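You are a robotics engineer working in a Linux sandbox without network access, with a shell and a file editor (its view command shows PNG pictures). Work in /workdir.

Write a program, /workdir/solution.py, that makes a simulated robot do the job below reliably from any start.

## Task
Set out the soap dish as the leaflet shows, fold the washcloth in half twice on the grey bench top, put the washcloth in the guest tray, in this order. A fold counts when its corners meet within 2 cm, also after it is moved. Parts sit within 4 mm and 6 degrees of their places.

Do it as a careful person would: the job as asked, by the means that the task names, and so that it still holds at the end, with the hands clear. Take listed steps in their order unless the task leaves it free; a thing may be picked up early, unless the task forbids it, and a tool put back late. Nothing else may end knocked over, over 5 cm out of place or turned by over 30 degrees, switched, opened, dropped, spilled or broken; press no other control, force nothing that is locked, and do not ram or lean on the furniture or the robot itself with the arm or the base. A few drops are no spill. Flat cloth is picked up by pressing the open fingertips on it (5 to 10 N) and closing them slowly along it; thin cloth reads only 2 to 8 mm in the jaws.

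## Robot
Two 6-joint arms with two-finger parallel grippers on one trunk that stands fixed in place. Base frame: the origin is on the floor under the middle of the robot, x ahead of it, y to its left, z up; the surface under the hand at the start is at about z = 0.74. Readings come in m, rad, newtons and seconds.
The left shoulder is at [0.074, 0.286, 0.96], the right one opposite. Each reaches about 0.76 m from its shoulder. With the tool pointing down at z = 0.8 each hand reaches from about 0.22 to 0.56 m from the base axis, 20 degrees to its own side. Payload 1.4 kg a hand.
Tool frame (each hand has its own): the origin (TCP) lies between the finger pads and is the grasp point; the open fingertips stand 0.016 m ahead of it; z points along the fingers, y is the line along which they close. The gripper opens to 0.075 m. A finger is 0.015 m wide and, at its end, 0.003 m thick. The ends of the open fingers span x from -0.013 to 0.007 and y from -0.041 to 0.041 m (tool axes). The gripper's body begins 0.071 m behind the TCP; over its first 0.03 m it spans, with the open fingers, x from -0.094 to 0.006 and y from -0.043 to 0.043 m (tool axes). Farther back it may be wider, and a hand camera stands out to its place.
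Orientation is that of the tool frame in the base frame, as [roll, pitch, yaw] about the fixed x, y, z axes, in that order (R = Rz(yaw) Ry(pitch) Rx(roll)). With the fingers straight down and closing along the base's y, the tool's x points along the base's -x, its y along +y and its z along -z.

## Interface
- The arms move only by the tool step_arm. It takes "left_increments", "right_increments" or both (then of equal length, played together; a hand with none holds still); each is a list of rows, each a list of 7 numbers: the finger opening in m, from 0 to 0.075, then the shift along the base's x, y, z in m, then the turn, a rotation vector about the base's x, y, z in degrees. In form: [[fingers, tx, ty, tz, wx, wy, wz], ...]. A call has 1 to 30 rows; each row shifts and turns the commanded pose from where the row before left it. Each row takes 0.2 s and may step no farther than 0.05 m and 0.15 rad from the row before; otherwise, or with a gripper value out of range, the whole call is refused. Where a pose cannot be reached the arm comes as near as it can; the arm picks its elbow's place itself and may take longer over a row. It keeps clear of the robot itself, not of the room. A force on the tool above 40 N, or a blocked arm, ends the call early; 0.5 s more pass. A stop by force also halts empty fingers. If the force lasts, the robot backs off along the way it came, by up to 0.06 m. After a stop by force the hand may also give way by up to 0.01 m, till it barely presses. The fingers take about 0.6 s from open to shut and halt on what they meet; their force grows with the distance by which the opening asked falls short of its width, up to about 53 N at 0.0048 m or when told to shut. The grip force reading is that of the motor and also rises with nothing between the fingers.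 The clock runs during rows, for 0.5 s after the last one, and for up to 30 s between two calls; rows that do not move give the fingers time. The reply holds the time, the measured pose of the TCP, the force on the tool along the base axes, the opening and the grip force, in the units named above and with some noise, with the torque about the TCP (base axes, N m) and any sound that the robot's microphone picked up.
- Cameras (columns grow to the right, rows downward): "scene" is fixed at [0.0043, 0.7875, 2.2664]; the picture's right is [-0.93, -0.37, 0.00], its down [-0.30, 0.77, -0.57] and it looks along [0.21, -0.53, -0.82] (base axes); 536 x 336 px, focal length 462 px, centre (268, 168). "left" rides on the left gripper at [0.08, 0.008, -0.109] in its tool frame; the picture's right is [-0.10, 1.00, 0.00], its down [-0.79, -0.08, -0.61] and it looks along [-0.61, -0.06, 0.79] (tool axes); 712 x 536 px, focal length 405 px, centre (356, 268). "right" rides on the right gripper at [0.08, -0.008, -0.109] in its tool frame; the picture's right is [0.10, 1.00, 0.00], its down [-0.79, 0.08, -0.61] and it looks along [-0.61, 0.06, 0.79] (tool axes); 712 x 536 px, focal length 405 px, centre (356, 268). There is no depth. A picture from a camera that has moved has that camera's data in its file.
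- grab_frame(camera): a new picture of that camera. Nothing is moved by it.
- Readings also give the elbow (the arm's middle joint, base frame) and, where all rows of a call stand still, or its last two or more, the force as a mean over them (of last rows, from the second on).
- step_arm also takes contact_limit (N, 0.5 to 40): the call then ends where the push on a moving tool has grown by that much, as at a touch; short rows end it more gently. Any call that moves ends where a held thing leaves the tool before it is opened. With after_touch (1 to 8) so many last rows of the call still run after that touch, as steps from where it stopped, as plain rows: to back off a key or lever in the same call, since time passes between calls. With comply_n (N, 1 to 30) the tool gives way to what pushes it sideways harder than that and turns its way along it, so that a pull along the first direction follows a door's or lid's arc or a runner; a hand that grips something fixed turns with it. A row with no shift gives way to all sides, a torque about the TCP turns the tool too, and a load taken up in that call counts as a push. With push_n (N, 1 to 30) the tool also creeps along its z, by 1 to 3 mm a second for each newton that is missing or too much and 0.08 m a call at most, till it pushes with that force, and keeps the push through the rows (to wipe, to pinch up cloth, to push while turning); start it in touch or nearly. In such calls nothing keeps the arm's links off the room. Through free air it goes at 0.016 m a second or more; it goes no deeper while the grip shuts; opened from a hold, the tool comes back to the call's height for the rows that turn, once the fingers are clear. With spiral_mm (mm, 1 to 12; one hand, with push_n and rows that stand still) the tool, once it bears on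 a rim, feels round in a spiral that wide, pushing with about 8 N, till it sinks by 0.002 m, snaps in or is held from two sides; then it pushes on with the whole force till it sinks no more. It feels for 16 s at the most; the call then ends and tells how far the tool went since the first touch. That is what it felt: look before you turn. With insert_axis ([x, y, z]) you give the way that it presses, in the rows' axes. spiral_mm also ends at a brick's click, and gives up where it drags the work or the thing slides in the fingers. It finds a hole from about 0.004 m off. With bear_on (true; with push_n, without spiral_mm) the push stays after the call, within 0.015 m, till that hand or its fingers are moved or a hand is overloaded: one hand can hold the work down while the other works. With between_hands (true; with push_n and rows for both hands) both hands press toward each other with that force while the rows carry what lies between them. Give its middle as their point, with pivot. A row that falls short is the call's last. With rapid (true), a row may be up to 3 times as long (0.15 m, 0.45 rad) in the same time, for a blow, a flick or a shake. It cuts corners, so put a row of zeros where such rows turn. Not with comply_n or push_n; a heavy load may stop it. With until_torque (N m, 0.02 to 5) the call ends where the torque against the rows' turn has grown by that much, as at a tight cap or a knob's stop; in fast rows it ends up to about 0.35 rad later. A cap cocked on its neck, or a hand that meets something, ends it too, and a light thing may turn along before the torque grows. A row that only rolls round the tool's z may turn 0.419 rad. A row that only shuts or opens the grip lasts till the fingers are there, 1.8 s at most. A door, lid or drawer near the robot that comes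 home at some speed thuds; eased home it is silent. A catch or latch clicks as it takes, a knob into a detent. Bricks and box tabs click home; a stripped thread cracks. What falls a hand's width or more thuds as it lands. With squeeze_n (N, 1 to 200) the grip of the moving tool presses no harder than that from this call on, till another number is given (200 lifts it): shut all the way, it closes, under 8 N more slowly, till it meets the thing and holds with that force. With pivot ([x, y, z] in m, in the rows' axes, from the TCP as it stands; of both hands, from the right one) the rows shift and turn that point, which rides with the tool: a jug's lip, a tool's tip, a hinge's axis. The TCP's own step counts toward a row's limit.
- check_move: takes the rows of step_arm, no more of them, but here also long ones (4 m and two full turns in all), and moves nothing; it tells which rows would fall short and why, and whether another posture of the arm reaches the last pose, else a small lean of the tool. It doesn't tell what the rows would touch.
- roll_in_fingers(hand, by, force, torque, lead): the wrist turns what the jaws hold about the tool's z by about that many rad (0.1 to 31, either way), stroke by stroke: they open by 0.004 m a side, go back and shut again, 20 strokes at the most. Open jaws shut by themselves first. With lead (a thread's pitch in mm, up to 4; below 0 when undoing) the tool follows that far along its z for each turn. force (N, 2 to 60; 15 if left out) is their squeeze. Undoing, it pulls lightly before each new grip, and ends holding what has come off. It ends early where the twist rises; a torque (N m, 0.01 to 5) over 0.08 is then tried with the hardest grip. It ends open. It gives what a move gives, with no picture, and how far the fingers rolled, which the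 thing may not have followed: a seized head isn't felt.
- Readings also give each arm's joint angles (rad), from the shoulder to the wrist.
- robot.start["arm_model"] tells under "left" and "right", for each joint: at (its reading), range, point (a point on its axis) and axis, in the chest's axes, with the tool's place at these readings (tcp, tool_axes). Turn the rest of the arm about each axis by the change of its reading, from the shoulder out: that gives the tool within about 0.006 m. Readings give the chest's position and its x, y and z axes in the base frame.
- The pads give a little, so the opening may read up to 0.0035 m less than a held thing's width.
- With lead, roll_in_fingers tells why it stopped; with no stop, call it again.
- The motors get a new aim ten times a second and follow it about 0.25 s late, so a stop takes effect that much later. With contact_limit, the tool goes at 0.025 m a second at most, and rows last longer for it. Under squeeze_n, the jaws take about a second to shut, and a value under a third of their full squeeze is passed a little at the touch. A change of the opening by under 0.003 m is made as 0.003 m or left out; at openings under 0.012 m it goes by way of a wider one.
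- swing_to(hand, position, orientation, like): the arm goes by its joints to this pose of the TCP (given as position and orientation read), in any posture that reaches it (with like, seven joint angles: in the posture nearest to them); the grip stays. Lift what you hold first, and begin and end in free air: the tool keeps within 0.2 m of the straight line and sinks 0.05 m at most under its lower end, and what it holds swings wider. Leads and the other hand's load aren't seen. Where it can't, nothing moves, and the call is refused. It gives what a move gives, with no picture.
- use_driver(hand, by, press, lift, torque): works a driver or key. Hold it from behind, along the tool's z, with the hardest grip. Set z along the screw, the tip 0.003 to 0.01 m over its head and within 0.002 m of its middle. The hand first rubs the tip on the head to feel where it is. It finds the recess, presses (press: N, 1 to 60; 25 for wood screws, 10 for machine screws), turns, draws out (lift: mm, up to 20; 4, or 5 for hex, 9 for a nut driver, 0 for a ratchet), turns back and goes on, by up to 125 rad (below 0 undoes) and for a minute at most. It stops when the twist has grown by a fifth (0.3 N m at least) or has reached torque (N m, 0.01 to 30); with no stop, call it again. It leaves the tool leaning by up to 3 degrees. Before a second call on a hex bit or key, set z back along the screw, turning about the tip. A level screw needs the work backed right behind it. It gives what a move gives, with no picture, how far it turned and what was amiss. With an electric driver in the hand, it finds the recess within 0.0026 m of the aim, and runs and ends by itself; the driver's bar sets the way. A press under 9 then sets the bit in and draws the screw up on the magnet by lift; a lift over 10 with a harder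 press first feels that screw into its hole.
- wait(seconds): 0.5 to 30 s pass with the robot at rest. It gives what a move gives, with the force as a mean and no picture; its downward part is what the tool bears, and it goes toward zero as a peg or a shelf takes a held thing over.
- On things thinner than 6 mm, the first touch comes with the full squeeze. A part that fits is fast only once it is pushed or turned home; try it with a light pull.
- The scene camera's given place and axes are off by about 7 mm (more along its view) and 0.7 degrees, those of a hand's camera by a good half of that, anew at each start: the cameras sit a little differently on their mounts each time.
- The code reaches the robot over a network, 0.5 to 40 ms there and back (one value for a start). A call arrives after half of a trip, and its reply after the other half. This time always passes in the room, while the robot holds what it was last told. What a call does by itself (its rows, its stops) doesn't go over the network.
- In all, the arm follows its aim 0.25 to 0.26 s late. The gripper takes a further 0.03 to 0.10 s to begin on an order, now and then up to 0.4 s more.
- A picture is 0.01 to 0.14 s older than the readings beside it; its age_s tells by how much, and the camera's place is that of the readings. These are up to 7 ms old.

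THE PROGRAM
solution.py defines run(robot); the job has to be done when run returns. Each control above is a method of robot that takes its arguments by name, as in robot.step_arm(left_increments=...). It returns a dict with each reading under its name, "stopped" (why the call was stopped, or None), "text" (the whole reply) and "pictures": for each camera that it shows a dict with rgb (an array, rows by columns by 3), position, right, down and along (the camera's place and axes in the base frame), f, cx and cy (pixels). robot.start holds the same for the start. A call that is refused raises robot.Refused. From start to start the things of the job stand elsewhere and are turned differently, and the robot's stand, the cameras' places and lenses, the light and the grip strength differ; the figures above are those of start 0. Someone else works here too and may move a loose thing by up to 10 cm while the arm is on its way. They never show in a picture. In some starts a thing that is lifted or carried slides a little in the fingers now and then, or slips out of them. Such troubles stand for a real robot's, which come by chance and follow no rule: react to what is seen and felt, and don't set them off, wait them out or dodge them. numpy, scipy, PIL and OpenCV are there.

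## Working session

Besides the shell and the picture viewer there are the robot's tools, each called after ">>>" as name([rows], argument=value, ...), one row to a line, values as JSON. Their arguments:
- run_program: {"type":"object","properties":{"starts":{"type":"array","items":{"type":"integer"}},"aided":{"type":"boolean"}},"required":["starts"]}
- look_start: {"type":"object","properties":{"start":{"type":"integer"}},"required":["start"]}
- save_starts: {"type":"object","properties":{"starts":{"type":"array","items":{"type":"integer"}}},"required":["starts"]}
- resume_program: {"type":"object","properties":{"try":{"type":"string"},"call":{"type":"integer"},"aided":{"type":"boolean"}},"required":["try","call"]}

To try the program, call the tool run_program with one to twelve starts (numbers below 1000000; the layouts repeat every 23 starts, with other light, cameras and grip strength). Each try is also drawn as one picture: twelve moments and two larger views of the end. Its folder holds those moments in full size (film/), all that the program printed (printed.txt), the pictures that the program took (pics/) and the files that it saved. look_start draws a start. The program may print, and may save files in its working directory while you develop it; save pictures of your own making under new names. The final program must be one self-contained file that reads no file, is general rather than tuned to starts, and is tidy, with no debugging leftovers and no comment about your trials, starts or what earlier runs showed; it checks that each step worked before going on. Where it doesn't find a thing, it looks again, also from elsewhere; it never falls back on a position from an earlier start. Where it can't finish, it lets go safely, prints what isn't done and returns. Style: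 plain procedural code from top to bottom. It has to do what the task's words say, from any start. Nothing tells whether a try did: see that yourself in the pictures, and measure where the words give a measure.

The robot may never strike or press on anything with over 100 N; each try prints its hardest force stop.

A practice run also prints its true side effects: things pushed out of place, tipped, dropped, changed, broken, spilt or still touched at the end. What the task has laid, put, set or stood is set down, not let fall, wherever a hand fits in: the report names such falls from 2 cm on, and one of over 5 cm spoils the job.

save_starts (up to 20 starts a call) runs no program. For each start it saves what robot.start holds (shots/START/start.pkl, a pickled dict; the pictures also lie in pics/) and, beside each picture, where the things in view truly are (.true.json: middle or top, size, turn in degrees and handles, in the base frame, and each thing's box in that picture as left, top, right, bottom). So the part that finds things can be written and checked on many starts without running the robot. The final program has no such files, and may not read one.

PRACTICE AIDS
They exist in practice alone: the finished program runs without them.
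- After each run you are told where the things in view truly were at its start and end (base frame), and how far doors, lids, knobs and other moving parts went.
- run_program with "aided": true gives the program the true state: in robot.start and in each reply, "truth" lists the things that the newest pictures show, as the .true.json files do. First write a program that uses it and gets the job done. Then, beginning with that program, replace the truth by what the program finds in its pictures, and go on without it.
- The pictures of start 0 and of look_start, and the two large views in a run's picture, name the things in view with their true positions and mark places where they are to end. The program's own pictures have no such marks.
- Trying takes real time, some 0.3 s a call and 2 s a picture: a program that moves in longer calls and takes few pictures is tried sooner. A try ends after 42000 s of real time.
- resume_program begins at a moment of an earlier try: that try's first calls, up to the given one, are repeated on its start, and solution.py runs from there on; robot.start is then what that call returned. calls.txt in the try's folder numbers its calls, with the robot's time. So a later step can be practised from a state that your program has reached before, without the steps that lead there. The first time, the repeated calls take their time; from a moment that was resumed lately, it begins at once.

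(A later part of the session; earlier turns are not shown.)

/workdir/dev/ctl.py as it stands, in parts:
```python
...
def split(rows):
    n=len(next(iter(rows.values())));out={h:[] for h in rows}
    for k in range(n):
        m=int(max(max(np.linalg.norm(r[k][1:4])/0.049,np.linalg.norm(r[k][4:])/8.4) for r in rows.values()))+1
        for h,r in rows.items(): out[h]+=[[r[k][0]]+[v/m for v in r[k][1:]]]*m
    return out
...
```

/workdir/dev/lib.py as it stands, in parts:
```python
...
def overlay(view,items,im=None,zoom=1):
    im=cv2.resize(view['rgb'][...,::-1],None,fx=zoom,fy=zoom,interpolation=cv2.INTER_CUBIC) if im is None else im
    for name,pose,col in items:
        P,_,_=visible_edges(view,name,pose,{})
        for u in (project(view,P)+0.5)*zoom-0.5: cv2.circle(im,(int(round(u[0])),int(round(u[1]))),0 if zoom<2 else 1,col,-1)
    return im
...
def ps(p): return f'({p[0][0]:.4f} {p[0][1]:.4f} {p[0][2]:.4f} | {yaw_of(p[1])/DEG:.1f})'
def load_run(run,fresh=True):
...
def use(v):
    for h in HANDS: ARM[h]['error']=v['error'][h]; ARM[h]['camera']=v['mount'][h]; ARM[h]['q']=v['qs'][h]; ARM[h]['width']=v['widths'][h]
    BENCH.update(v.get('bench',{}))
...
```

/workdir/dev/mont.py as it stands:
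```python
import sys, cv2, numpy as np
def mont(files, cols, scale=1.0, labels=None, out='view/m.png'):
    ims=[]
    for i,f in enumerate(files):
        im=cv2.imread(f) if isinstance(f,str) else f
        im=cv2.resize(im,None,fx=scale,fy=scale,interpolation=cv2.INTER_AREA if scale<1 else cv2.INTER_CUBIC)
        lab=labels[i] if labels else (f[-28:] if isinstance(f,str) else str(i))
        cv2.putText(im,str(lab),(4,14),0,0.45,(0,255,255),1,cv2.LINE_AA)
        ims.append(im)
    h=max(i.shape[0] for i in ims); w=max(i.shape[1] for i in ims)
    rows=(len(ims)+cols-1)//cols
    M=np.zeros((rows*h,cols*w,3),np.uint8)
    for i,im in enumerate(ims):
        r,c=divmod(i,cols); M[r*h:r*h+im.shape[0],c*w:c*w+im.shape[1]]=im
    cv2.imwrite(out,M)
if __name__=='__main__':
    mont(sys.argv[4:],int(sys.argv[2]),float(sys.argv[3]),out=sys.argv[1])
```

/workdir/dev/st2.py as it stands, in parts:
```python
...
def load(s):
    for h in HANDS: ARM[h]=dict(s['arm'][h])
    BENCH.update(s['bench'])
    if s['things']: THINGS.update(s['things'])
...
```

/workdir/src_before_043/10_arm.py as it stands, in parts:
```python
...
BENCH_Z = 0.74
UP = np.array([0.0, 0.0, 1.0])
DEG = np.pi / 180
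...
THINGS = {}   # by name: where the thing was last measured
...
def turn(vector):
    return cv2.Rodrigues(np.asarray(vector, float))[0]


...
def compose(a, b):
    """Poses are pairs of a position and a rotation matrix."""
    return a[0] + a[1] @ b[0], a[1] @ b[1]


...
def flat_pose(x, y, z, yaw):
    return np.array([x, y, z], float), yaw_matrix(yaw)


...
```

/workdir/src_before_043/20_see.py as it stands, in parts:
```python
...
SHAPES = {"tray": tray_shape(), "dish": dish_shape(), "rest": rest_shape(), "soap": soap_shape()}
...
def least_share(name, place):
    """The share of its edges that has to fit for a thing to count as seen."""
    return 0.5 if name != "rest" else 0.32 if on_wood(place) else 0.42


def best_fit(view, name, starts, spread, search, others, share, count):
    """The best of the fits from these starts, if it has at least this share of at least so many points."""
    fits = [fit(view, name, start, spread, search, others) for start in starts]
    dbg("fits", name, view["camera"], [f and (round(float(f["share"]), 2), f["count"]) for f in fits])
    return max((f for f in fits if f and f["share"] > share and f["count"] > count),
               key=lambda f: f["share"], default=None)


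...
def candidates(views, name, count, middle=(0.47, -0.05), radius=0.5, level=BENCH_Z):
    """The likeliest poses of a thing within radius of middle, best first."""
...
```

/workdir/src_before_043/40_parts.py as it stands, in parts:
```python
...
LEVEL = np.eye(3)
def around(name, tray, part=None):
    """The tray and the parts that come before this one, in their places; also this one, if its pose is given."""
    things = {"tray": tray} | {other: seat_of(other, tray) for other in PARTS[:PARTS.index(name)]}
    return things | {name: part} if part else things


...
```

```bash
cd /workdir; sed -n 1,290p src/40_parts.py
```

```text
# ------------------------------------------------------------------ choosing how to take a part

LEANS = np.arange(-20, 36, 5) * DEG
SIDES = (0, -3, 3, -6, 6)   # sideways tilts that a grip may have, in degrees
GRIP_HEIGHT = {"dish": 0.008, "rest": 0.011, "soap": 0.009}   # of the fingertips above a part's foot
SEAT = {"dish": TRAY_FLOOR, "rest": TRAY_FLOOR + 0.004, "soap": TRAY_FLOOR + 0.026}   # its foot in the tray
RIM = {"dish": DECK, "rest": TRAY_FLOOR + 0.0185, "soap": TRAY_FLOOR + 0.026}          # what it has to clear


def grip_on(name, lean, flip=0.0, side=0.0, height=0.0):
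    """The fingertips' pose in a part's own frame."""
    return (max(height, GRIP_HEIGHT[name]) + 0.007 * abs(np.sin(lean))) * UP, tool_axes(flip, lean, side)


def grip_costs(hand, name, poses, sides=(0,), spare=0.0):
    """For each pose of a part and each lean: the cost of the best grip in reach, and its flip and side tilt.
    It costs more where a joint has less room than spare."""
    choices = np.array([(flip, side * DEG) for flip in (0, np.pi) for side in sides])
    grips = [grip_on(name, lean, *choice) for lean in LEANS for choice in choices]
    tips = [compose(pose, grip) for pose in poses for grip in grips]
    room = np.minimum(joints_for(hand, tips)[1], joints_for(hand, [raised(tip, 0.035) for tip in tips])[1])
    room = room.reshape(len(poses), len(LEANS), len(choices))
    costs = (abs(choices[:, 1]) / (2 * DEG) + ((LEANS[:, None] - 5 * DEG) / (22 * DEG)) ** 2
             + np.where(room > 0.015, 0.1 / (abs(room) + 0.05) + 20 * np.maximum(spare - room, 0), np.inf))
    return costs.min(2), choices[costs.argmin(2)]


def clearance(without):
    """For each cell of the grid, how far it is to the bench's edges and to all things but this one."""
    free = ~BENCH["taken"] & (bench_margin(GRID) > -0.015)
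    for name in THINGS.keys() - {without}:
        free &= beside(name) > 0
    return ndimage.distance_transform_edt(free) * CELL


def seat_of(name, tray):
    return compose(tray, flat_pose(0, POCKET_Y, SEAT[name], 0))


def at_seat(name):
    return np.linalg.norm((THINGS[name][0] - seat_of(name, THINGS["tray"])[0])[:2]) < 0.02


def plan_carry(name):
    """The hand and lean for a part, and the free spot to take it to first if it can't go to the tray at once."""
    take = {hand: grip_costs(hand, name, [THINGS[name]], SIDES)[0][0] for hand in HANDS}
    put = grip_costs("right", name, [seat_of(name, THINGS["tray"])], SIDES + (-9, 9))[0][0]
    put += np.maximum(LEANS - 15 * DEG, 0) / (2.5 * DEG)   # with more lean the camera sees too little of the seat
    plans = [((take["right"] + put).min(), "right", LEANS[(take["right"] + put).argmin()], None)]
    free = clearance(name)[::10, ::10]
    cells = GRID[::10, ::10]
    near = (free > 0.055) & (cells[..., 0] < 0.58) & (cells[..., 1] > THINGS["tray"][0][1])
    near &= np.linalg.norm(cells - ARM["right"]["point"][0][:2], axis=2) < 0.62
    spots = [flat_pose(*cell, BENCH_Z, yaw) for cell in cells[near] for yaw in np.arange(0, np.pi, 15 * DEG)]
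    if spots and plans[0][0] > 3.5 and not at_seat(name):
        there = {hand: grip_costs(hand, name, spots, spare=0.1)[0] for hand in HANDS}
        onwards = (there["right"] + put).min(1) + np.repeat(0.1 / np.minimum(free[near], 0.08), 12)
        for hand in HANDS:
            costs = take[hand] + there[hand] + onwards[:, None]
            spot, lean = np.unravel_index(costs.argmin(), costs.shape)
            plans.append((costs.min() + 2, hand, LEANS[lean], spots[spot]))
    cost, *plan = min(plans, key=lambda plan: plan[0])
    dbg("plan", name, [(round(float(p[0]), 1), p[1], round(p[2] / DEG), p[3] and ps(p[3])) for p in plans])
    return plan if np.isfinite(cost) else None


# ------------------------------------------------------------------ moving a part

def holds(hand, name):
    return abs(ARM[hand]["width"] - SHAPES[name]["size"][1] + 0.001) < 0.006


def take_part(hand, name, lean):
    """Grips a part and lifts it a little. Gives its pose in the hand, or None."""
    pose, again = THINGS[name], at_seat(name)
    flip, side = grip_costs(hand, name, [pose], SIDES + (-9, 9))[1][0, abs(LEANS - lean).argmin()]
    aloft = not again and pose[0][2] > BENCH_Z + 0.006
    height = RIM[name] + 0.003 + BENCH_Z - pose[0][2] if again else 0.012 * aloft
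    grip = grip_on(name, lean, flip, side, height)
    park(OTHER[hand])
    ARM[hand]["grip"] = OPEN if again else min(OPEN, SHAPES[name]["size"][1] + 0.02)
    travel(hand, raised(compose(pose, grip), 0.045), 0.85)
    for above in (0.022, 0.0):
        view = still_look(hand)
        found = measure(view, name, pose, 0.02) or (aloft and fit_aslant(view, name, pose[0]))
        seen = found and turned_like(found["pose"], pose)
        if seen and apart(seen, pose) < 0.025:
            pose = seen if seen[1][2, 2] < np.cos(15 * DEG) else levelled(seen, seen[0][2])
        elif not again:
            return back_off(hand)
        dbg("take", name, ps(pose), "hand", ps(hand_pose(hand)))
        move({hand: raised(compose(pose, grip), above)}, 0.008, 0.0015)
    MARKS.pop(name, None)
    dbg("grip at", (hand_pose(hand)[0] - compose(pose, grip)[0]) * 1000, miss(hand, compose(pose, grip)))
    set_grip(hand, 0.0, 8, squeeze_n=25)
    dbg("width", ARM[hand]["width"])
    if not holds(hand, name):
        return let_go(hand)
    held = compose(inverse(hand_pose(hand)), pose)
    move({hand: raised(hand_pose(hand), 0.03)}, 0.01)
    upright = inverse(grip_on(name, lean, flip))
    return part_in_hand(still_look(hand), name, (held[0] * [1, 0, 1], upright[1])) or let_go(hand)


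def part_in_hand(view, name, held, thorough=True):
    """Measures anew how a part lies in the hand; None if it is gone."""
    if not holds(view["camera"], name):
        return None
    part, spread = compose(view["hand"], held), np.r_[0.005, 0.003, 0.003, 1.5 * DEG, 5 * DEG, 2 * DEG]
    slips = ((0, 0), (-0.01, 0), (0.01, 0), (0, -0.2), (0, 0.2))
    for count, share in ((1, 0.6), (5, 0.42))[thorough:]:
        starts = [compose(part, (shift * X, turn(pitch * Y))) for shift, pitch in slips[:count]]
        found = best_fit(view, name, starts, spread, 0.005, {}, share, 15)
        if found:
            dbg("held", name, compose(inverse(part), found["pose"])[0] * 1000, turn_of(part[1].T @ found["pose"][1]) / DEG)
            return compose(inverse(view["hand"]), found["pose"])
    return held


def let_go(hand):
    set_grip(hand, OPEN, 4)
    back_off(hand)


def hand_for(hand, goal, held):
    """The fingertips' pose that puts the held part at the goal, tipped sideways if it is out of reach otherwise."""
    for side in (0, -2, 2, -4, 4, -6, 6, -9, 9):
        tipped = goal[0] + 0.029 * abs(side) * DEG * UP, goal[1] @ turn(side * DEG * X)
        pose = compose(tipped, inverse(held))
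        if in_reach(hand, [pose, raised(pose, 0.02)], 0.005):
            return pose
    return None


def carry(hand, name, held, goal, height):
    """Takes the held part to this height over the goal, turned the way that is in reach. Gives that goal."""
    def ease(end):
        pose = compose(end, inverse(held))
        facing = abs(wrap(yaw_of(pose[1]) + np.pi - bearing(hand, end[0]))) < 2.1
        return joints_for(hand, [pose])[1][0] + (hand_for(hand, end, held) is not None) + facing

    goal = max(goal, compose(goal, flat_pose(0, 0, 0, np.pi)), key=ease)
    end = raised(hand_for(hand, goal, held) or compose(goal, inverse(held)), height)
    way = np.array([tip_pose(hand, q)[0][:2] for q in np.linspace(ARM[hand]["q"], lifted_joints(hand, end), 12)])
    clear = (np.linalg.norm(GRID[BENCH["taken"]] - way[:, None], axis=2) < 0.06).sum() < 50
    travel(hand, end, 0.797 if clear else 0.83)   # low, in case it slips
    THINGS[name] = compose(hand_pose(hand), held)
    return goal


def set_on_bench(hand, name, held, spot):
    """Sets the held part down at a spot, or beside it if something has come to lie there."""
    for _ in range(4):
        spot = carry(hand, name, held, spot, 0.025)
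        held = part_in_hand(still_look(hand), name, held)
        if not held:
            break
        THINGS[name] = spot
        move({hand: raised(compose(spot, inverse(held)), -0.005)}, 0.005, touching=True)
        dbg("set on bench", compose(hand_pose(hand), held)[0][2] - BENCH_Z)
        if compose(hand_pose(hand), held)[0][2] < BENCH_Z + 0.008:
            break
        BENCH["taken"] |= np.linalg.norm(GRID - spot[0][:2], axis=2) < 0.04
        cells = GRID[clearance(name) > 0.055]
        spot = np.r_[min(cells, key=lambda cell: np.linalg.norm(cell - spot[0][:2] + [0.02, 0])), BENCH_Z], spot[1]
    let_go(hand)
    return bool(held)


def draw_pose(hand, name, outwards, behind):
    """The pose of the shut fingertips behind a part or on it, and their tilt; None if that is out of reach."""
    (position, axes), size = THINGS[name], SHAPES[name]["size"]
    if behind:
        spot = position + (size[1] / 2 + 0.022) * outwards + 0.012 * UP
    else:
        spot = position - 0.2 * size[0] * axes[:, 0] * (axes[:, 0] @ outwards)
        spot[2] += 0.007 if name == "dish" else size[2] + 0.003
    yaw = bearing(hand, spot)
    for tilt in np.arange(*((24, 47) if behind else (15, 66)), 2) * DEG:
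        # Far out the hand lies so low that its camera has to be at its side.
        for roll in [wrap(yaw_of(axes) - yaw, np.pi)] if tilt < 48 * DEG else [-np.pi / 2, np.pi / 2]:
            pose = tipped((spot, tool_axes(yaw + roll)), heading(yaw), tilt)
            if in_reach(hand, [pose, raised(pose, 0.02)], 0.06 if tilt < 40 * DEG else 0.0):
                return pose, tilt
    return None


def plan_draw(name):
    """How to slide a part into reach: the hand, its pose, the shift, and whether it hooks behind the part.
    A pressed fingertip draws a part along its length only, since sideways it would tip it over."""
    (position, axes), free, plans = THINGS[name], clearance(name), []
    lengths = np.array([0.04, 0.06, 0.08, 0.1])
    for angle in np.arange(0, 360, 15):
        outwards, behind = axes @ heading(angle * DEG), name != "dish" and angle % 180 == 90
        if outwards[0] < 0.2 or not (behind or name == "dish" or abs(wrap(angle, 180)) <= 30):
            continue
        ends = [(position - length * outwards, axes) for length in lengths]
        room = np.minimum.accumulate([free[tuple(((end[0][:2] - GRID[0, 0]) // CELL).astype(int))] for end in ends])
        costs = np.min([grip_costs(hand, name, ends)[0].min(1) for hand in HANDS] + [np.full(4, 12.0)], axis=0)
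        costs += lengths / 0.04 + np.maximum(0.05 - room, 0) / 0.005 + 2 * abs(np.sin(angle * DEG))
        for hand in HANDS:
            start = draw_pose(hand, name, outwards, behind)
            if start and outwards @ heading(bearing(hand, position)) > 0.3:
                plans.append((costs.min() + (start[1] / (25 * DEG)) ** 2, hand, start[0],
                              -(lengths[costs.argmin()] + 0.01) * outwards, behind))
    dbg("draws", [(round(float(p[0]), 1), p[1], p[3][:2].round(3).tolist(), p[4]) for p in sorted(plans, key=lambda p: p[0])[:3]])
    return min(plans, key=lambda plan: plan[0])[1:] if plans else None


def draw_nearer(name):
    """Slides a part that is out of reach towards the robot with the shut fingertips."""
    plan, (position, axes) = plan_draw(name), THINGS[name]
    if not plan:
        return
    hand, pose, shift, behind = plan
    park(OTHER[hand])
    ARM[hand]["grip"] = OPEN
    travel(hand, (pose[0] - (0.075 if behind else 0.045) * pose[1][:, 2] + 0.02 * UP, pose[1]), 0.85)
    found = measure(still_look(hand), name, THINGS[name], 0.02)
    if not found:
        return back_off(hand)
    pose = pose[0] + found["pose"][0] - position, pose[1]
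    set_grip(hand, 0.0, 4, squeeze_n=25)
    move({hand: raised(pose, 0.022 if behind else 0.008)}, 0.01, 0.003)
    move({hand: pose}, 0.005, touching=True)
    if not behind:
        press([hand], 4)
    dbg("draw", name, hand, shift, ps(hand_pose(hand)), pose[0], pose[1][:, 2])
    end = (pose if behind else hand_pose(hand))[0] + shift
    move({hand: (end, pose[1])}, 0.005, touching=True, push=0 if behind else 4)
    dbg("drawn", ps(hand_pose(hand)))
    if behind:
        move({hand: raised((end - 0.008 * unit(shift), pose[1]), 0.02)}, 0.008)
    move({hand: (hand_pose(hand)[0] - 0.02 * pose[1][:, 2] + 0.04 * UP, pose[1])}, 0.01)
    set_grip(hand, OPEN, 3)
    MARKS.pop(name, None)
    THINGS[name] = position + shift - 0.01 * unit(shift), axes


# ------------------------------------------------------------------ seating a part

LEVEL = np.eye(3)


def around(name, tray, part=None):
    """The tray and the parts that come before this one, in their places; also this one, if its pose is given."""
    things = {"tray": tray} | {other: seat_of(other, tray) for other in PARTS[:PARTS.index(name)]}
    return things | {name: part} if part else things


def without(things, name):
    return {other: pose for other, pose in things.items() if other != name}


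def tray_in_view(view, things, anew):
    """The tray's pose as a close picture shows it; with anew it may have been shifted a little."""
    tray, spread = things["tray"], np.r_[0.003, 0.003, 0.002, 0.5 * DEG, 0.5 * DEG, 0.7 * DEG] * (2 if anew else 0.5)
    starts = [tray]
    if anew:
        starts += [compose(tray, (shift, LEVEL)) for shift in (0.012 * Y, -0.012 * Y, 0.008 * X, -0.008 * X)]
    found = best_fit(view, "tray", starts, spread, 0.007 if anew else 0.0025, without(things, "tray"), 0.5, 40)
    dbg("tray in view", found and (compose(inverse(tray), found["pose"])[0] * 1000, turn_of(tray[1].T @ found["pose"][1]) / DEG))
    return found and found["pose"]


def tray_by_dish(view, things, anew):
    """The tray's pose as the dish in its pocket shows it."""
    spread = np.r_[0.003, 0.003, 0.002, 0.5 * DEG, 0.5 * DEG, 0.7 * DEG] * (1.5 if anew else 0.5)
    found = best_fit(view, "dish", [things["dish"]], spread, 0.005 if anew else 0.003, without(things, "dish"), 0.55, 22)
    dbg("dish in view", found and (compose(inverse(things["dish"]), found["pose"])[0] * 1000, turn_of(things["dish"][1].T @ found["pose"][1]) / DEG))
    return found and compose(found["pose"], inverse(flat_pose(0, POCKET_Y, SEAT["dish"], 0)))


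def look_at_seat(hand, name, job, anew=False):
    """Measures the held part and its seat in one picture and notes them in job; False if one of them is gone."""
    view = still_look(hand)
    job["held"] = part_in_hand(view, name, job["held"], anew)
    if not job["held"]:
        return False
    part, seen = compose(view["hand"], job["held"]), None
    if anew or name == "dish":
        seen = tray_in_view(view, around(name, job["tray"], part), anew)
    if name != "dish":
        seen = tray_by_dish(view, around(name, seen or job["tray"], part), anew) or seen
    job["tray"] = seen or job["tray"]
    seat = seat_of(name, job["tray"])
    if name == "soap":
        seat = compose(seat, (ASKEW["rest"][:3] * [0.6, 0.6, 0], yaw_matrix(0.6 * ASKEW["rest"][5])))
```

```bash
cd /workdir; sed -n 290,546p src/40_parts.py; cat src/60_job.py
```

```text
        seat = compose(seat, (ASKEW["rest"][:3] * [0.6, 0.6, 0], yaw_matrix(0.6 * ASKEW["rest"][5])))
    job.update(part=part, seat=turned_like(seat, part))
    job["lies"] = compose(inverse(job["seat"]), part)
    dbg("lies", name, job["lies"][0] * 1000, turn_of(job["lies"][1]) / DEG, true_lie(name))
    return bool(seen) or not anew


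def hand_over_seat(hand, job, lie):
    """The fingertips' pose that gives the held part this pose in its seat's frame."""
    goal = compose(job["seat"], lie)
    return hand_for(hand, goal, job["held"]) or compose(goal, inverse(job["held"]))


def hover(hand, name, job, lie):
    move({hand: hand_over_seat(hand, job, lie)}, 0.008, 0.0015)
    return look_at_seat(hand, name, job)


def line_up(hand, name, job, lie, within):
    """Nudges the held part, at its present height, till the pictures show it over this place."""
    for _ in range(4):
        shift = job["seat"][1] @ (lie[0] - job["lies"][0]) * [1, 1, 0]
        yaw = wrap(yaw_of(lie[1]) - yaw_of(job["lies"][1]))
        astray = np.linalg.norm([*shift, 0.04 * yaw])
        if astray < within:
            break
        if astray > 0.006:
            move({hand: (hand_pose(hand)[0] + shift, yaw_matrix(yaw) @ hand_pose(hand)[1])}, 0.008, 0.0015)
        else:
            nudge(hand, job["part"][0], shift, yaw)
        if not look_at_seat(hand, name, job):
            return False
    return True


def sink(hand, name, job, heights):
    """Lowers the held part straight down, by way of these heights over its seat, and looks where it has got to."""
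    start, height = hand_pose(hand), job["lies"][0][2]
    for lower in heights:
        settle(hand, raised(start, lower - height), 0.0011)
    return look_at_seat(hand, name, job)


def lower_dish(hand, job):
    """Dips a corner of the dish into the pocket and slides it against both walls. Let go, it then drops in."""
    half = SHAPES["dish"]["size"] / 2

    def dipped(corner, height, gap=0.0045):
        axes, low = turn([-8 * DEG * corner[1], 5 * DEG * corner[0], 0]), corner * half
        return low - axes @ low - gap * corner + height * UP, axes

    def ease(corner):
        poses = [compose(compose(job["seat"], dipped(corner, 0.005, gap)), inverse(job["held"])) for gap in (0.0045, -0.006)]
        return min(*joints_for(hand, poses)[1], 0.1) - max(np.arccos(-poses[0][1][2, 2]) - 25 * DEG, 0) / 4

    def depth():
        return compose(job["lies"], (corner * half, LEVEL))[0][2]

    corner = max((x * X + y * Y for x in (1, -1) for y in (1, -1)), key=ease)
    over, inside = dipped(corner, 0.012), dipped(corner, 0.0022)
    dbg("corner", corner, ease(corner), over[0] * 1000)
    for _ in range(3):
        if not (hover(hand, "dish", job, over) and line_up(hand, "dish", job, over, 0.0015)
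                and sink(hand, "dish", job, [inside[0][2]])):
            return
        if depth() < 0.0048:
            break
    for beyond in (0.003, 0.007, 0.012):
        short = (corner * -job["lies"][0])[:2]
        dbg("low corner", depth() * 1000, short * 1000)
        if short.max() < 0.0002 or depth() > 0.0065:
            break
        way = corner * np.r_[np.maximum(short, 0) + np.where(short > 0.0002, beyond, 0.002), 0]
        nudge(hand, job["part"][0], job["seat"][1] @ way * [1, 1, 0] + (0.0025 - depth()) * UP)
        if not look_at_seat(hand, "dish", job, True):
            break


def lower_rest(hand, job):
    """Lowers the rest till it is well inside the dish, with the fingertips still above the rim."""
    depth, aim = RIM["rest"] - SEAT["rest"], 0.0
    for _ in range(4):
        over = aim * X + (depth + 0.003) * UP, LEVEL
        if not (hover(hand, "rest", job, over) and line_up(hand, "rest", job, over, 0.001)):
            return
        before = job["held"]
        if not sink(hand, "rest", job, [depth, 0.0065]):
            return
        risen = (before[1].T @ job["held"][1])[2, 0]   # its front end, if the rim has tipped it in the fingers
        if abs(risen) > 0.07:
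            aim -= 0.002 * np.sign(risen)
        elif job["lies"][0][2] < depth - 0.004:
            line_up(hand, "rest", job, (0 * X, LEVEL), 0.0013)
            return


def lower_soap(hand, job):
    over = 0.005 * UP, LEVEL
    if hover(hand, "soap", job, over) and line_up(hand, "soap", job, over, 0.0015) and sink(hand, "soap", job, [0.0015]):
        line_up(hand, "soap", job, over, 0.0011)


def set_in_tray(hand, name, held):
    """Takes the held part to its seat, lines it up in pictures that show both, lowers it and lets go."""
    job, depth = {"held": held}, RIM[name] - SEAT[name]
    for last in (False, True):
        job["tray"] = THINGS["tray"]
        carry(hand, name, job["held"], seat_of(name, job["tray"]), depth + 0.035)
        if look_at_seat(hand, name, job, True) or not job["held"] or last:
            break
        back_off(hand)
        find_tray_with(OTHER[hand])
    if job["held"] and hover(hand, name, job, ((depth + 0.016) * UP, LEVEL)):
        {"dish": lower_dish, "rest": lower_rest, "soap": lower_soap}[name](hand, job)
    let_go(hand)
    if job["held"]:
        THINGS[name] = job["seat"]
        note_tray(job["tray"])
    return bool(job["held"])


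def note_tray(pose):
    """The tray slides easily; once it has, it is a new landmark."""
    if apart(pose, THINGS["tray"], 0.1) > 0.005:
        MARKS.pop("tray", None)
        THINGS["tray"] = levelled(pose, BENCH_Z)


def find_tray_with(hand):
    """Looks for the tray near its last place, with the hand that holds nothing."""
    guess = THINGS["tray"]
    for distance in (0.42, 0.36):
        found = measure(go_look(hand, guess[0], distance, lean=-20 * DEG, floor=0.88), "tray", guess, 0.14)
        if found:
            guess = found["pose"]
    note_tray(guess)
    park(hand)


def fits_at_seat(view, name):
    """Fits a part as if it sat in its seat, on the rim, and with each end or side on the rim.
    For each of these: the share of its edges that fit, and its shift and turn from the seat."""
    tray = tray_in_view(view, around(name, THINGS["tray"], seat_of(name, THINGS["tray"])), True)
    if not tray:
        return None
    note_tray(tray)
    if name != "dish":
        tray = tray_by_dish(view, around(name, tray, seat_of(name, tray)), True) or tray
    seat, rise, size = seat_of(name, tray), RIM[name] - SEAT[name], SHAPES[name]["size"]
    lies = [(0 * UP, LEVEL), (rise * UP, LEVEL)]
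    lies += [(0.004 * way + rise / 2 * UP, turn(np.cross(way, UP) * rise / abs(way @ size))) for way in (X, -X, Y, -Y)]
    spread = np.r_[0.003, 0.003, 0.002, 1.5 * DEG, 1.5 * DEG, 3 * DEG]
    fits = [fit(view, name, compose(seat, lie), spread, 0.005, around(name, tray)) for lie in lies]
    if not all(fits):
        return None
    lies = [compose(inverse(seat), found["pose"]) for found in fits]
    return np.array([np.r_[found["share"], lie[0], turn_of(lie[1])] for found, lie in zip(fits, lies)])


def is_seated(name, slack):
    """Looks from two sides whether a part sits in its place, and notes where it is; None if it doesn't show there."""
    tables = []
    for swing, lean in np.array([(15, -20), (-30, 10), (50, -5)]) * DEG:
        view = go_look("right", seat_of(name, THINGS["tray"])[0], 0.2, swing, lean, above=10 * DEG, floor=0.83)
        table = fits_at_seat(view, name) if view else None
        if table is not None:
            tables.append(table)
        elif not tables:
            find_tray_with("right")
        if len(tables) == 2:
            break
    if not tables:
        return None
    table = np.mean(tables, axis=0)
    best = table[np.argmax(table[:, 0] + 0.03 * (np.arange(len(table)) == 0))]
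    dbg("seated", name, len(tables), table[:, 0].round(2), best[1:4] * 1000, best[4:] / DEG, true_lie(name))
    if best[0] < {"dish": 0.5, "rest": 0.3, "soap": 0.42}[name]:
        return None
    ASKEW[name] = best[1:]
    THINGS[name] = compose(seat_of(name, THINGS["tray"]), (best[1:4], turn(best[4:])))
    astray = best[1:3] + {"dish": 0, "rest": 0.5 * ASKEW["dish"][:2], "soap": -0.5 * ASKEW["rest"][:2]}[name]
    within = {"dish": 0.0032, "rest": 0.003, "soap": 0.0024}[name]
    return bool(max(np.linalg.norm(astray) / within, best[3] / 0.0035, np.linalg.norm(best[4:6]) / (3.2 * DEG),
                    abs(best[6]) / (4 * DEG)) < slack)


def fit_aslant(view, name, place):
    """The best fit of a part that lies on something near this place, at any height and slope."""
    slopes = [LEVEL] + [turn(0.25 * axis) for axis in (X, -X, Y, -Y)]
    guesses = [pose for level in (0.008, 0.028) for pose in candidates([view], name, 2, place, 0.12, BENCH_Z + level)]
    starts = [(position, axes @ slope) for position, axes in guesses for slope in slopes]
    spread = np.r_[0.008, 0.008, 0.006, 6 * DEG, 6 * DEG, 5 * DEG]
    return starts and best_fit(view, name, starts, spread, 0.007, around(name, THINGS["tray"]), least_share(name, starts[0][0]), 30)


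def find_aslant(name, place):
    """Looks for a part that has fallen onto the tray or the cloth near this place, till two pictures agree on it."""
    hand, seen = nearest_hand(place), []
    for swing in np.array([-25, 35, -60, 5]) * DEG:
        view = go_look(hand, np.r_[place[:2], BENCH_Z + 0.02], 0.25, swing, above=10 * DEG)
        found = view and fit_aslant(view, name, place)
        if found and any(apart(turned_like(found["pose"], pose), pose, 0.04) < 0.012 for pose in seen):
            THINGS[name] = found["pose"]
            dbg("found aslant", name, ps(found["pose"]), np.arccos(found["pose"][1][2, 2]) / DEG)
            return True
        if found:
            seen.append(found["pose"])
            place = found["pose"][0]
        elif swing > 0 and not seen:
            break
    return False


def find_again(name, aslant=False):
    """Looks for a part that isn't in the hand: near its last place, then all over the bench, the tray and the cloth.
    With aslant, or near the cloth, it is first taken to lie on something."""
    last, heap = THINGS[name], cloth_outline([look("scene")], work_place(), span=0.36)
    places = [seat_of(name, THINGS["tray"])[0], well_middle()] + ([heap["middle"]] if heap else [])
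    aslant = aslant or (heap and np.linalg.norm((last[0] - heap["middle"])[:2]) < 0.16)
    if aslant and find_aslant(name, last[0]):
        return True
    if confirm(name, levelled(last, BENCH_Z)) or (not aslant and find_aslant(name, last[0])) or find(name):
        return True
    return any(find_aslant(name, place) for place in places)


def bring_to_tray(name):
    """Takes a part from where it is to its seat, by way of a nearer spot if need be. Tells whether it may lie there."""
    for attempt in range(12):
        plan = plan_carry(name)
        if plan:
            hand, lean, spot = plan
            held = take_part(hand, name, lean)
            if held and spot and set_on_bench(hand, name, held, spot):
                continue
            if held and not spot and set_in_tray(hand, name, held):
                return True
        else:
            draw_nearer(name)
        if at_seat(name):
            return True
        if not find_again(name, attempt % 3 == 2):
            break
    return False


def set_out(name):
    """Sets a part in its place, and sets it anew while the pictures show it askew."""
    for slack in (1.0, 1.0, 1.0, 1.1, 1.2, 1.3, 1.5):
        if not bring_to_tray(name):
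            break
        seated = is_seated(name, slack)
        if seated:
            return True
        if seated is None and not find_again(name):
            break
    return False


# ------------------------------------------------------------------ the job

def see_to_cloth():
    """Folds the cloth and lays it in the tray; if it gets there untidy, takes it out and begins anew.
    Tells what is left undone, or None."""
    for slack, last in ((1.15, False), (1.3, False), (1.4, True)):
        box = fold_twice()
        if not box:
            return "the washcloth isn't folded, nor in the tray"
        stowed = put_in_tray(box)
        checkpoint("stowed")
        if stowed and overhang(stowed[0]) < 0.006 and lies_folded(stowed[1], 2, slack):
            return None
        if stowed and not last:
            shake_out(stowed[0])
    return "the washcloth doesn't lie neatly folded in the tray"


def do_job():
    """Takes the steps in their order. Tells what is left undone, or None."""
    if not survey():
        return "the tray or a part of the soap dish wasn't found, so nothing is set out or folded"
    checkpoint("survey")
    for name in PARTS:
        if not set_out(name):
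            return f"the {name} isn't in its place, and the washcloth isn't folded, nor in the tray"
        checkpoint(name)
    checkpoint("parts")
    undone = see_to_cloth()
    if not (is_seated("soap", 1.6) or is_seated("soap", 1.6) or set_out("soap")):
        return "the soap isn't in its place" + (f", and {undone}" if undone else "")
    return undone


def clear_hands():
    """Sets down whatever a hand still holds, and takes both hands away."""
    for hand in HANDS:
        if ARM[hand]["grip"] == 0 and ARM[hand]["width"] > 0.002:
            position, axes = hand_pose(hand)
            move({hand: (np.r_[position[:2], BENCH_Z + 0.008], axes)}, 0.01, touching=True, contact_limit=10)
            let_go(hand)
    for hand in HANDS:
        park(hand)


def run(robot):
    set_up(robot)
    try:
        undone = do_job()
    except robot.Refused as refusal:
        undone = f"the job was broken off, because a call was refused ({refusal})"
    clear_hands()
    print(f"Not done: {undone}." if undone else "The soap dish is set out, and the folded washcloth lies in the tray.")
```

```bash
cd /workdir; cat dev/lib.py; grep -n "aslant\|plan rest" runs/042_start96/dbg.txt | head -30; sed -n '/^def measure/,/^def /p' src/*.py | head -60
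```

```text
import glob,pickle,sys,json,os
for _f in sorted(glob.glob('/workdir/src/*.py')): exec(compile(open(_f).read(),_f,'exec'))
np.set_printoptions(precision=4,suppress=True,linewidth=200)
from mont import mont
class Fake:
    def __init__(s,st): s.start=st
def shot(s): return pickle.load(open(f'/workdir/shots/{s}/start.pkl','rb'))
NAMES={'tray':'guest tray','dish':'soap dish','rest':'slatted soap rest','soap':'soap bar'}
def truth_poses(things):
    o={}
    for n,m in NAMES.items():
        for t in things:
            if t['name']==m and 'centre' in t: o[n]=flat_pose(*t['centre'][:2],t['foot_top_z'][0],t['yaw']*DEG)
    return o
def layout(s):
    T=json.load(open(f'/workdir/shots/{s%23}/pics/000_scene.true.json'))['things'];return truth_poses(T),T
def overlay(view,items,im=None,zoom=1):
    im=cv2.resize(view['rgb'][...,::-1],None,fx=zoom,fy=zoom,interpolation=cv2.INTER_CUBIC) if im is None else im
    for name,pose,col in items:
        P,_,_=visible_edges(view,name,pose,{})
        for u in (project(view,P)+0.5)*zoom-0.5: cv2.circle(im,(int(round(u[0])),int(round(u[1]))),0 if zoom<2 else 1,col,-1)
    return im
def dbg(*a): print(*[(f'{x:.4f}' if isinstance(x,(float,np.floating)) else x) for x in a])
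def checkpoint(n): pass
def ps(p): return f'({p[0][0]:.4f} {p[0][1]:.4f} {p[0][2]:.4f} | {yaw_of(p[1])/DEG:.1f})'
def load_run(run,fresh=True):
    d=f'/workdir/runs/{run}'
    arm,vs=pickle.load(open(d+'/views.pkl','rb'))
    ARM.clear();ARM.update(arm);THINGS.clear();MARKS.clear();SIGHTS.clear()
    files=[f for f in sorted(glob.glob(d+'/pics/*.png'),key=lambda f:int(os.path.basename(f).split('_')[0])) if not os.path.basename(f).startswith('000')]
    out=[]
    for v,f in zip(vs,files):
        assert f.endswith(v['camera']+'.png'),(f,v['camera'])
        rgb=cv2.imread(f)[...,::-1].copy()
        w=dict(v,rgb=rgb,file=f,log=np.log(cv2.GaussianBlur(rgb.astype(np.float32),(0,0),0.8)+6))
        w['true']=truth_poses(list(v['truth'].values()))
        if v['camera'] in HANDS:
            h=v['camera']; ARM[h]['error']=v['error'][h]; ARM[h]['camera']=v['mount'][h]; refresh(w)
        else: w['blind']=np.zeros(rgb.shape[:2],bool)
        out.append(w)
    return out
def use(v):
    for h in HANDS: ARM[h]['error']=v['error'][h]; ARM[h]['camera']=v['mount'][h]; ARM[h]['q']=v['qs'][h]; ARM[h]['width']=v['widths'][h]
    BENCH.update(v.get('bench',{}))
def true_lie(n): return ''
92:[133] plan rest [(inf, 'right', -20, None), (inf, 'left', -20, '(0.2800 -0.2800 0.7400 | 0.0)'), (inf, 'right', -20, '(0.2800 -0.2800 0.7400 | 0.0)')]
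106:[182] plan rest [(inf, 'right', -20, None), (inf, 'left', -20, '(0.2800 -0.2800 0.7400 | 0.0)'), (inf, 'right', -20, '(0.2800 -0.2800 0.7400 | 0.0)')]
113:[203] plan rest [(inf, 'right', -20, None), (inf, 'left', -20, '(0.2800 -0.2800 0.7400 | 0.0)'), (inf, 'right', -20, '(0.2800 -0.2800 0.7400 | 0.0)')]
120:[223] found aslant rest (0.6475 0.1581 0.7404 | 89.1) 0.8817
121:[223] plan rest [(inf, 'right', -20, None), (inf, 'left', -20, '(0.2800 -0.2800 0.7400 | 0.0)'), (inf, 'right', -20, '(0.2800 -0.2800 0.7400 | 0.0)')]
128:[240] plan rest [(inf, 'right', -20, None), (4.1, 'left', 5, '(0.3000 -0.1000 0.7400 | 30.0)'), (inf, 'right', -20, '(0.2800 -0.2800 0.7400 | 0.0)')]
140:[266] plan rest [(0.2, 'right', 5, None)]
172:[380] found aslant rest (0.3551 -0.2377 0.7583 | 76.1) 1.3348
173:[380] plan rest [(0.2, 'right', 5, None)]
179:[394] found aslant rest (0.3554 -0.2384 0.7621 | 76.2) 1.7936
180:[394] plan rest [(0.2, 'right', 5, None)]
188:[414] found aslant rest (0.3535 -0.2423 0.7585 | 75.4) 13.1081
189:[414] plan rest [(0.2, 'right', 5, None)]
195:[428] found aslant rest (0.3555 -0.2383 0.7493 | 75.9) 3.3167
196:[428] plan rest [(0.2, 'right', 5, None)]
202:[444] found aslant rest (0.3539 -0.2431 0.7566 | 76.6) 12.7554
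203:[444] plan rest [(0.2, 'right', 5, None)]
209:[459] found aslant rest (0.3552 -0.2383 0.7622 | 76.1) 1.2972
210:[459] plan rest [(0.2, 'right', 5, None)]
216:[473] found aslant rest (0.3554 -0.2387 0.7499 | 76.0) 2.9814
def measure(view, name, guess, radius=0.05):
    """Measures a thing that stands upright within radius of the guess; None if it doesn't show there."""
    if view is None:
        return None
    sure = is_calibrated(view["camera"])
    spread = np.r_[0.01, 0.01, 0.004, DEG, DEG, 5 * DEG] * (1 if sure else [2, 2, 4, 4, 4, 1])
    starts = [guess] + [turned_like(pose, guess) for pose in candidates([view], name, 2, guess[0], radius, guess[0][2])]
    if name == "tray" and name not in THINGS:
        starts += [compose(pose, flat_pose(0, 0, 0, np.pi)) for pose in starts]
    search = 0.02 if name == "tray" and not sure else 0.007
    others = {other: pose for other, pose in THINGS.items() if other not in (name, "tray")
              and np.linalg.norm(pose[0] - guess[0]) > 0.04}
    return best_fit(view, name, starts, spread, search, others, least_share(name, guess[0]), 150 if name == "tray" else 30)


def sight(hand, name, guess, distance, *angles, **options):
```

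```bash
cd /workdir; sed -n 160,182p runs/042_start96/dbg.txt | cut -c1-220; cat > /tmp/t96.py <<'E'
import sys; sys.path.insert(0,'/workdir/dev')
exec(open('/workdir/dev/lib.py').read())
V=load_run('042_start96')
print(len(V), [ (i,os.path.basename(v['file'])) for i,v in enumerate(V) if i>len(V)-16])
print(V[-1].keys())
E
cd dev; timeout 200 python3 /tmp/t96.py
```

```text
[347] candidate rest 0.6195 (0.3640 -0.2320 0.7400 | 78.0)
[347] candidate rest 0.3383 (0.3820 -0.1960 0.7400 | 60.0)
[347] candidate rest 0.2986 (0.3580 -0.2720 0.7400 | 90.0)
[347] candidate rest 0.2296 (0.5820 -0.3900 0.7400 | 168.0)
[350] fits rest right [(0.05, 149), (0.13, 142), (0.03, 96)]
[371] candidate rest 0.6012 (0.3600 -0.2400 0.7400 | 72.0)
[371] candidate rest 0.3806 (0.3740 -0.2020 0.7400 | 66.0)
[371] candidate rest 0.3578 (0.3500 -0.2800 0.7400 | 78.0)
[371] candidate rest 0.2101 (0.5380 -0.4280 0.7400 | 18.0)
[374] fits rest right [(0.03, 135), (0.05, 171), (0.01, 143)]
[377] fits rest right [(0.18, 159), (0.26, 149), (0.22, 147), (0.43, 157), (0.16, 152), (0.05, 153), (0.02, 130), (0.06, 132), (0.07, 136), (0.03, 148), (0.18, 173), (0.28, 148), (0.2, 156), (0.41, 156), (0.33, 162), (0.
[380] fits rest right [(0.18, 171), (0.2, 144), (0.22, 154), (0.22, 156), (0.17, 155), (0.06, 145), (0.07, 123), (0.09, 129), (0.05, 137), (0.05, 156), (0.33, 166), (0.25, 148), (0.22, 153), (0.29, 158), (0.09, 160), (0.
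[380] found aslant rest (0.3551 -0.2377 0.7583 | 76.1) 1.3348
[380] plan rest [(0.2, 'right', 5, None)]
[383] fits rest right [(0.07, 149), (0.11, 151)]
[383] fits rest right [(0.13, 130), (0.11, 142), (0.24, 134), (0.13, 137), (0.14, 157), (0.06, 107), (0.07, 111), (0.11, 95), (0.06, 53), (0.11, 92), (0.15, 160), (0.12, 140), (0.2, 142), (0.19, 114), (0.15, 166), (0.06,
[388] fits rest right [(0.21, 138), (0.19, 136), (0.05, 103)]
[391] fits rest right [(0.38, 141), (0.26, 132), (0.36, 153), (0.31, 147), (0.29, 150), (0.04, 148), (0.05, 112), (0.1, 147), (0.03, 113), (0.05, 113), (0.21, 151), (0.18, 148), (0.26, 153), (0.37, 159), (0.08, 150), (0.
[394] fits rest right [(0.33, 169), (0.22, 144), (0.2, 153), (0.15, 156), (0.2, 152), (0.05, 151), (0.03, 119), (0.08, 135), (0.08, 105), (0.05, 157), (0.33, 165), (0.23, 148), (0.21, 153), (0.3, 157), (0.17, 155), (0.05
[394] found aslant rest (0.3554 -0.2384 0.7621 | 76.2) 1.7936
[394] plan rest [(0.2, 'right', 5, None)]
[397] fits rest right [(0.12, 147), (0.15, 151)]
[397] fits rest right [(0.18, 160), (0.15, 132), (0.15, 144), (0.15, 110), (0.15, 162), (0.05, 105), (0.04, 115), (0.11, 103), (0.08, 61), (0.06, 110), (0.15, 150), (0.09, 140), (0.15, 142), (0.22, 113), (0.18, 173), (0.
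135 [(120, '474_right.png'), (121, '476_scene.png'), (122, '480_right.png'), (123, '483_right.png'), (124, '486_right.png'), (125, '489_right.png'), (126, '491_scene.png'), (127, '494_right.png'), (128, '498_right.png'), (129, '501_right.png'), (130, '504_right.png'), (131, '506_scene.png'), (132, '509_right.png'), (133, '512_right.png'), (134, '515_right.png')]
dict_keys(['n', 'camera', 'q', 'width', 'f', 'centre', 'pose', 'truth', 'error', 'mount', 'qs', 'widths', 'things', 'bench', 'rgb', 'file', 'log', 'true', 'hand', 'blind'])
```

```bash
cd /workdir/dev; cat > /tmp/t96.py <<'E'
import sys; sys.path.insert(0,'/workdir/dev')
exec(open('/workdir/dev/lib.py').read())
V=load_run('042_start96')
ims=[]
for i in (122,123,124,125):
    v=V[i]; use(v); THINGS.update(v['things'])
    print(v['file'], ps(v['things']['rest']), ps(v['hand']), v['true'].get('rest') and ps(v['true']['rest']), ps(v['things']['tray']), v['true'].get('tray') and ps(v['true']['tray']))
    ims.append(overlay(v,[('rest',v['things']['rest'],(0,0,255)),('tray',v['things']['tray'],(255,0,0))]))
cv2.imwrite('/workdir/view/m.png',np.vstack([np.hstack(ims[:2]),np.hstack(ims[2:])]))
E
timeout 200 python3 /tmp/t96.py
```

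```text
Traceback (most recent call last):
  File "/tmp/t96.py", line 7, in <module>
    print(v['file'], ps(v['things']['rest']), ps(v['hand']), v['true'].get('rest') and ps(v['true']['rest']), ps(v['things']['tray']), v['true'].get('tray') and ps(v['true']['tray']))
                        ~~~~~~~~~~~^^^^^^^^
KeyError: 'rest'
```

View /workdir/view/m.png

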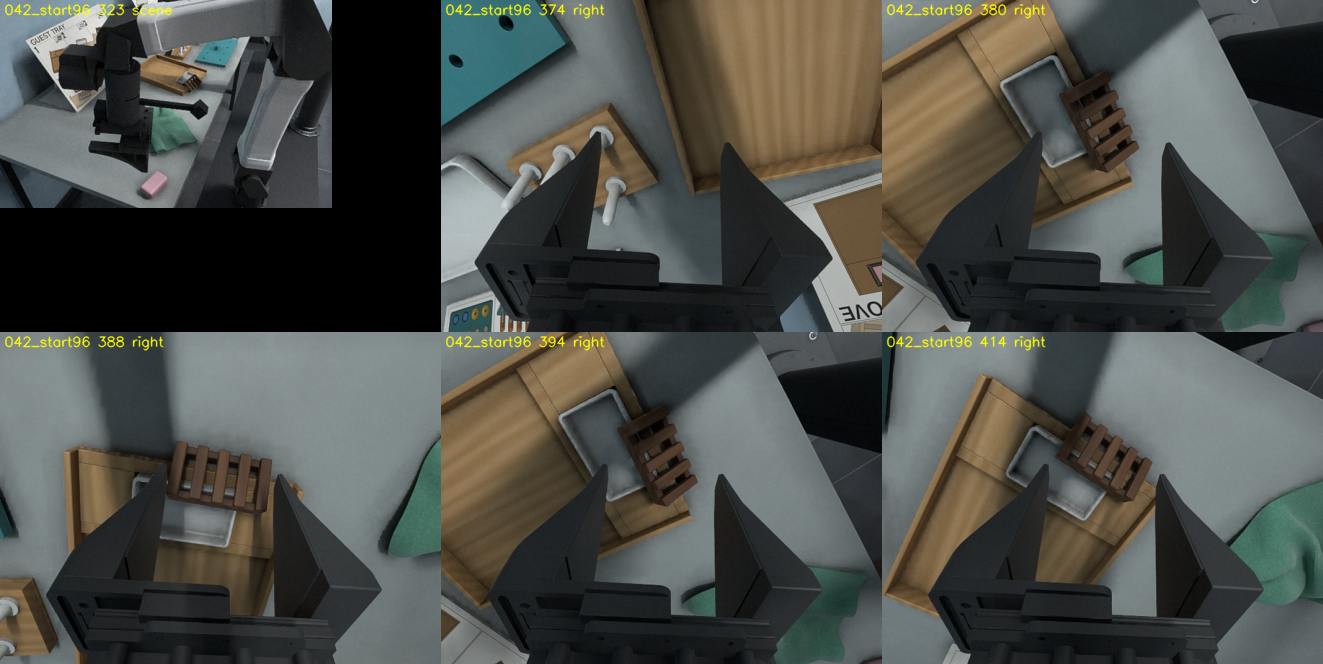

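```bash
cd /workdir/dev; cat > /tmp/t96.py <<'E'
import sys; sys.path.insert(0,'/workdir/dev')
exec(open('/workdir/dev/lib.py').read())
V=load_run('042_start96')
ims=[]
idx=[i for i,v in enumerate(V) if os.path.basename(v['file']).split('_')[0] in ('377','380','383','397')]
print([ (os.path.basename(v['file'])) for v in V[90:105]], V[idx[0]]['things'].keys())
print([t for t in V[idx[0]]['truth'].values() if 'rest' in t['name']])
pose=flat_pose(0.3551,-0.2377,0.7583,76.1*DEG)
for i in idx:
    v=V[i]; use(v); THINGS.update(v['things'])
    print(v['file'], ps(v['hand']))
    ims.append(overlay(v,[('rest',pose,(0,0,255))]))
cv2.imwrite('/workdir/view/m.png',np.vstack([np.hstack(ims[:2]),np.hstack(ims[2:])]))
E
timeout 200 python3 /tmp/t96.py
```

```text
Traceback (most recent call last):
  File "/tmp/t96.py", line 6, in <module>
    print([ (os.path.basename(v['file'])) for v in V[90:105]], V[idx[0]]['things'].keys())
                                                                 ~~~^^^
IndexError: list index out of range
```

View /workdir/view/m.png

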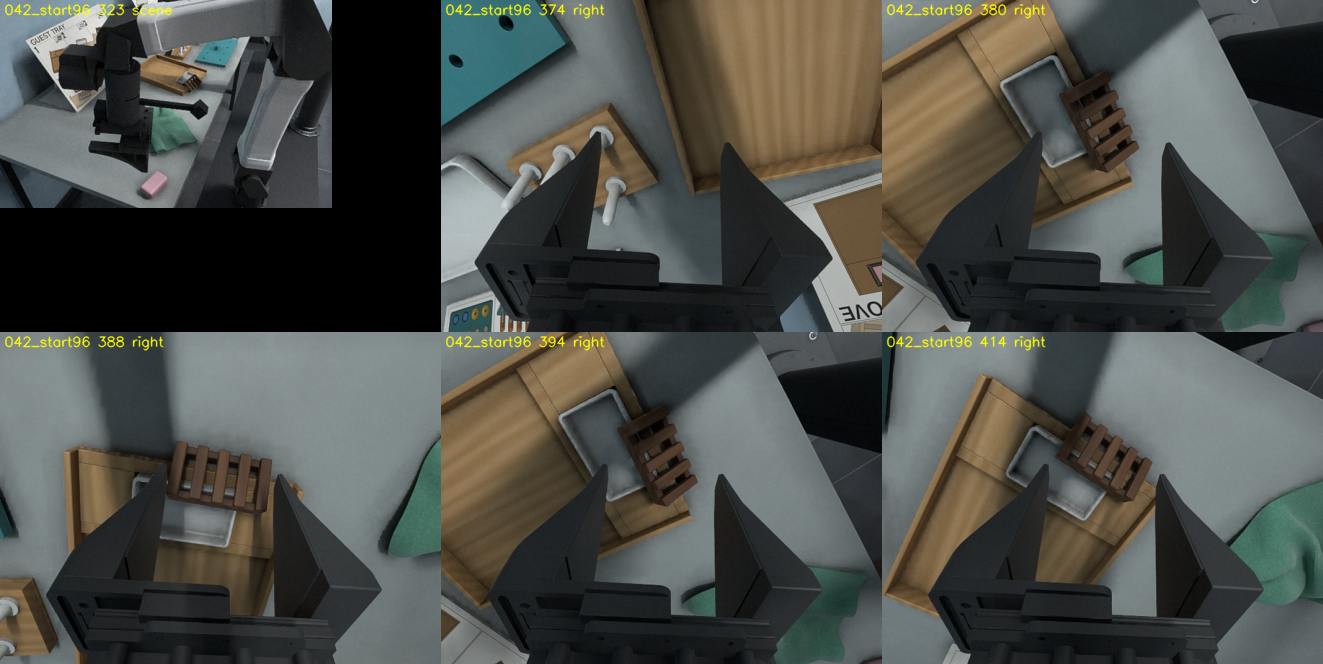

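```bash
cd /workdir/dev; cat > /tmp/t96.py <<'E'
import sys; sys.path.insert(0,'/workdir/dev')
exec(open('/workdir/dev/lib.py').read())
V=load_run('042_start96')
ims=[]
pose=flat_pose(0.3551,-0.2377,0.7583,76.1*DEG)
for i in (122,123,124,125):
    v=V[i]; use(v)
    print(v['file'], ps(v['hand']), [t for t in v['truth'].values() if 'rest' in t['name']])
    ims.append(overlay(v,[('rest',pose,(0,0,255))]))
cv2.imwrite('/workdir/view/m.png',np.vstack([np.hstack(ims[:2]),np.hstack(ims[2:])]))
E
timeout 200 python3 /tmp/t96.py
```

```text
/workdir/runs/042_start96/pics/480_right.png (0.3368 -0.2383 0.8233 | 172.2) [{'name': 'slatted soap rest', 'centre': [0.369, -0.236, 0.763], 'size': [0.084, 0.047, 0.022], 'yaw': 77.0, 'tilt': 36, 'foot_top_z': [0.74, 0.785]}]Traceback (most recent call last):
  File "/tmp/t96.py", line 9, in <module>
    ims.append(overlay(v,[('rest',pose,(0,0,255))]))
               ~~~~~~~^^^^^^^^^^^^^^^^^^^^^^^^^^^^^
  File "<string>", line 20, in overlay
  File "/workdir/src/20_see.py", line 244, in visible_edges
    return points[free], normal[free], 0 * weights + BROWN_ON_WOOD if name == "rest" and on_wood(pose[0]) else weights
                                                                                         ~~~~~~~^^^^^^^^^
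  File "/workdir/src/20_see.py", line 213, in on_wood
    local = ((point - THINGS["tray"][0]) @ THINGS["tray"][1])[:2]
                      ~~~~~~^^^^^^^^
KeyError: 'tray'
```

```bash
cd /workdir/dev; cat > /tmp/t96.py <<'E'
import sys,time; sys.path.insert(0,'/workdir/dev')
exec(open('/workdir/dev/lib.py').read())
V=load_run('042_start96')
ims=[]
st=pickle.load(open('/workdir/runs/042_start96/state_dish.pkl','rb'))
print(type(st), st.keys() if hasattr(st,'keys') else len(st))
T=st['THINGS'] if hasattr(st,'keys') else None
THINGS.update(T); 
def fit_aslant2(view, name, place):
    slopes = [LEVEL] + [turn(angle * axis) for axis, angle in ((X, 0.25), (-X, 0.25), (Y, 0.25), (-Y, 0.25), (X, 0.6), (-X, 0.6))]
    top = SHAPES[name]["size"][2] * UP
    guesses = [pose for level in (0.008, 0.028) for pose in candidates([view], name, 2, place, 0.12, BENCH_Z + level)]
    starts = [compose(guess, (0.7*(top - slope @ top), slope)) for guess in guesses for slope in slopes]
    spread = np.r_[0.008, 0.008, 0.006, 6 * DEG, 6 * DEG, 5 * DEG]
    return starts and best_fit(view, name, starts, spread, 0.007, around(name, THINGS["tray"]), least_share(name, starts[0][0]), 30)
dbg=lambda *a: None
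for i in (122,123,124,125,127,128):
    v=V[i]; use(v); t=time.time()
    f=fit_aslant2(v,'rest',np.r_[0.355,-0.238,0.75])
    print(v['file'][-14:], ps(v['hand']), f and (ps(f['pose']), np.arccos(f['pose'][1][2,2])/DEG, f['share']), time.time()-t)
    ims.append(overlay(v,[('rest',f['pose'],(0,0,255))] if f else []))
cv2.imwrite('/workdir/view/m.png',cv2.resize(np.vstack([np.hstack(ims[:3]),np.hstack(ims[3:])]),None,fx=0.75,fy=0.75))
E
timeout 300 python3 /tmp/t96.py
```

```text
<class 'tuple'> 7Traceback (most recent call last):
  File "/tmp/t96.py", line 8, in <module>
    THINGS.update(T);
    ~~~~~~~~~~~~~^^^
TypeError: 'NoneType' object is not iterable
```

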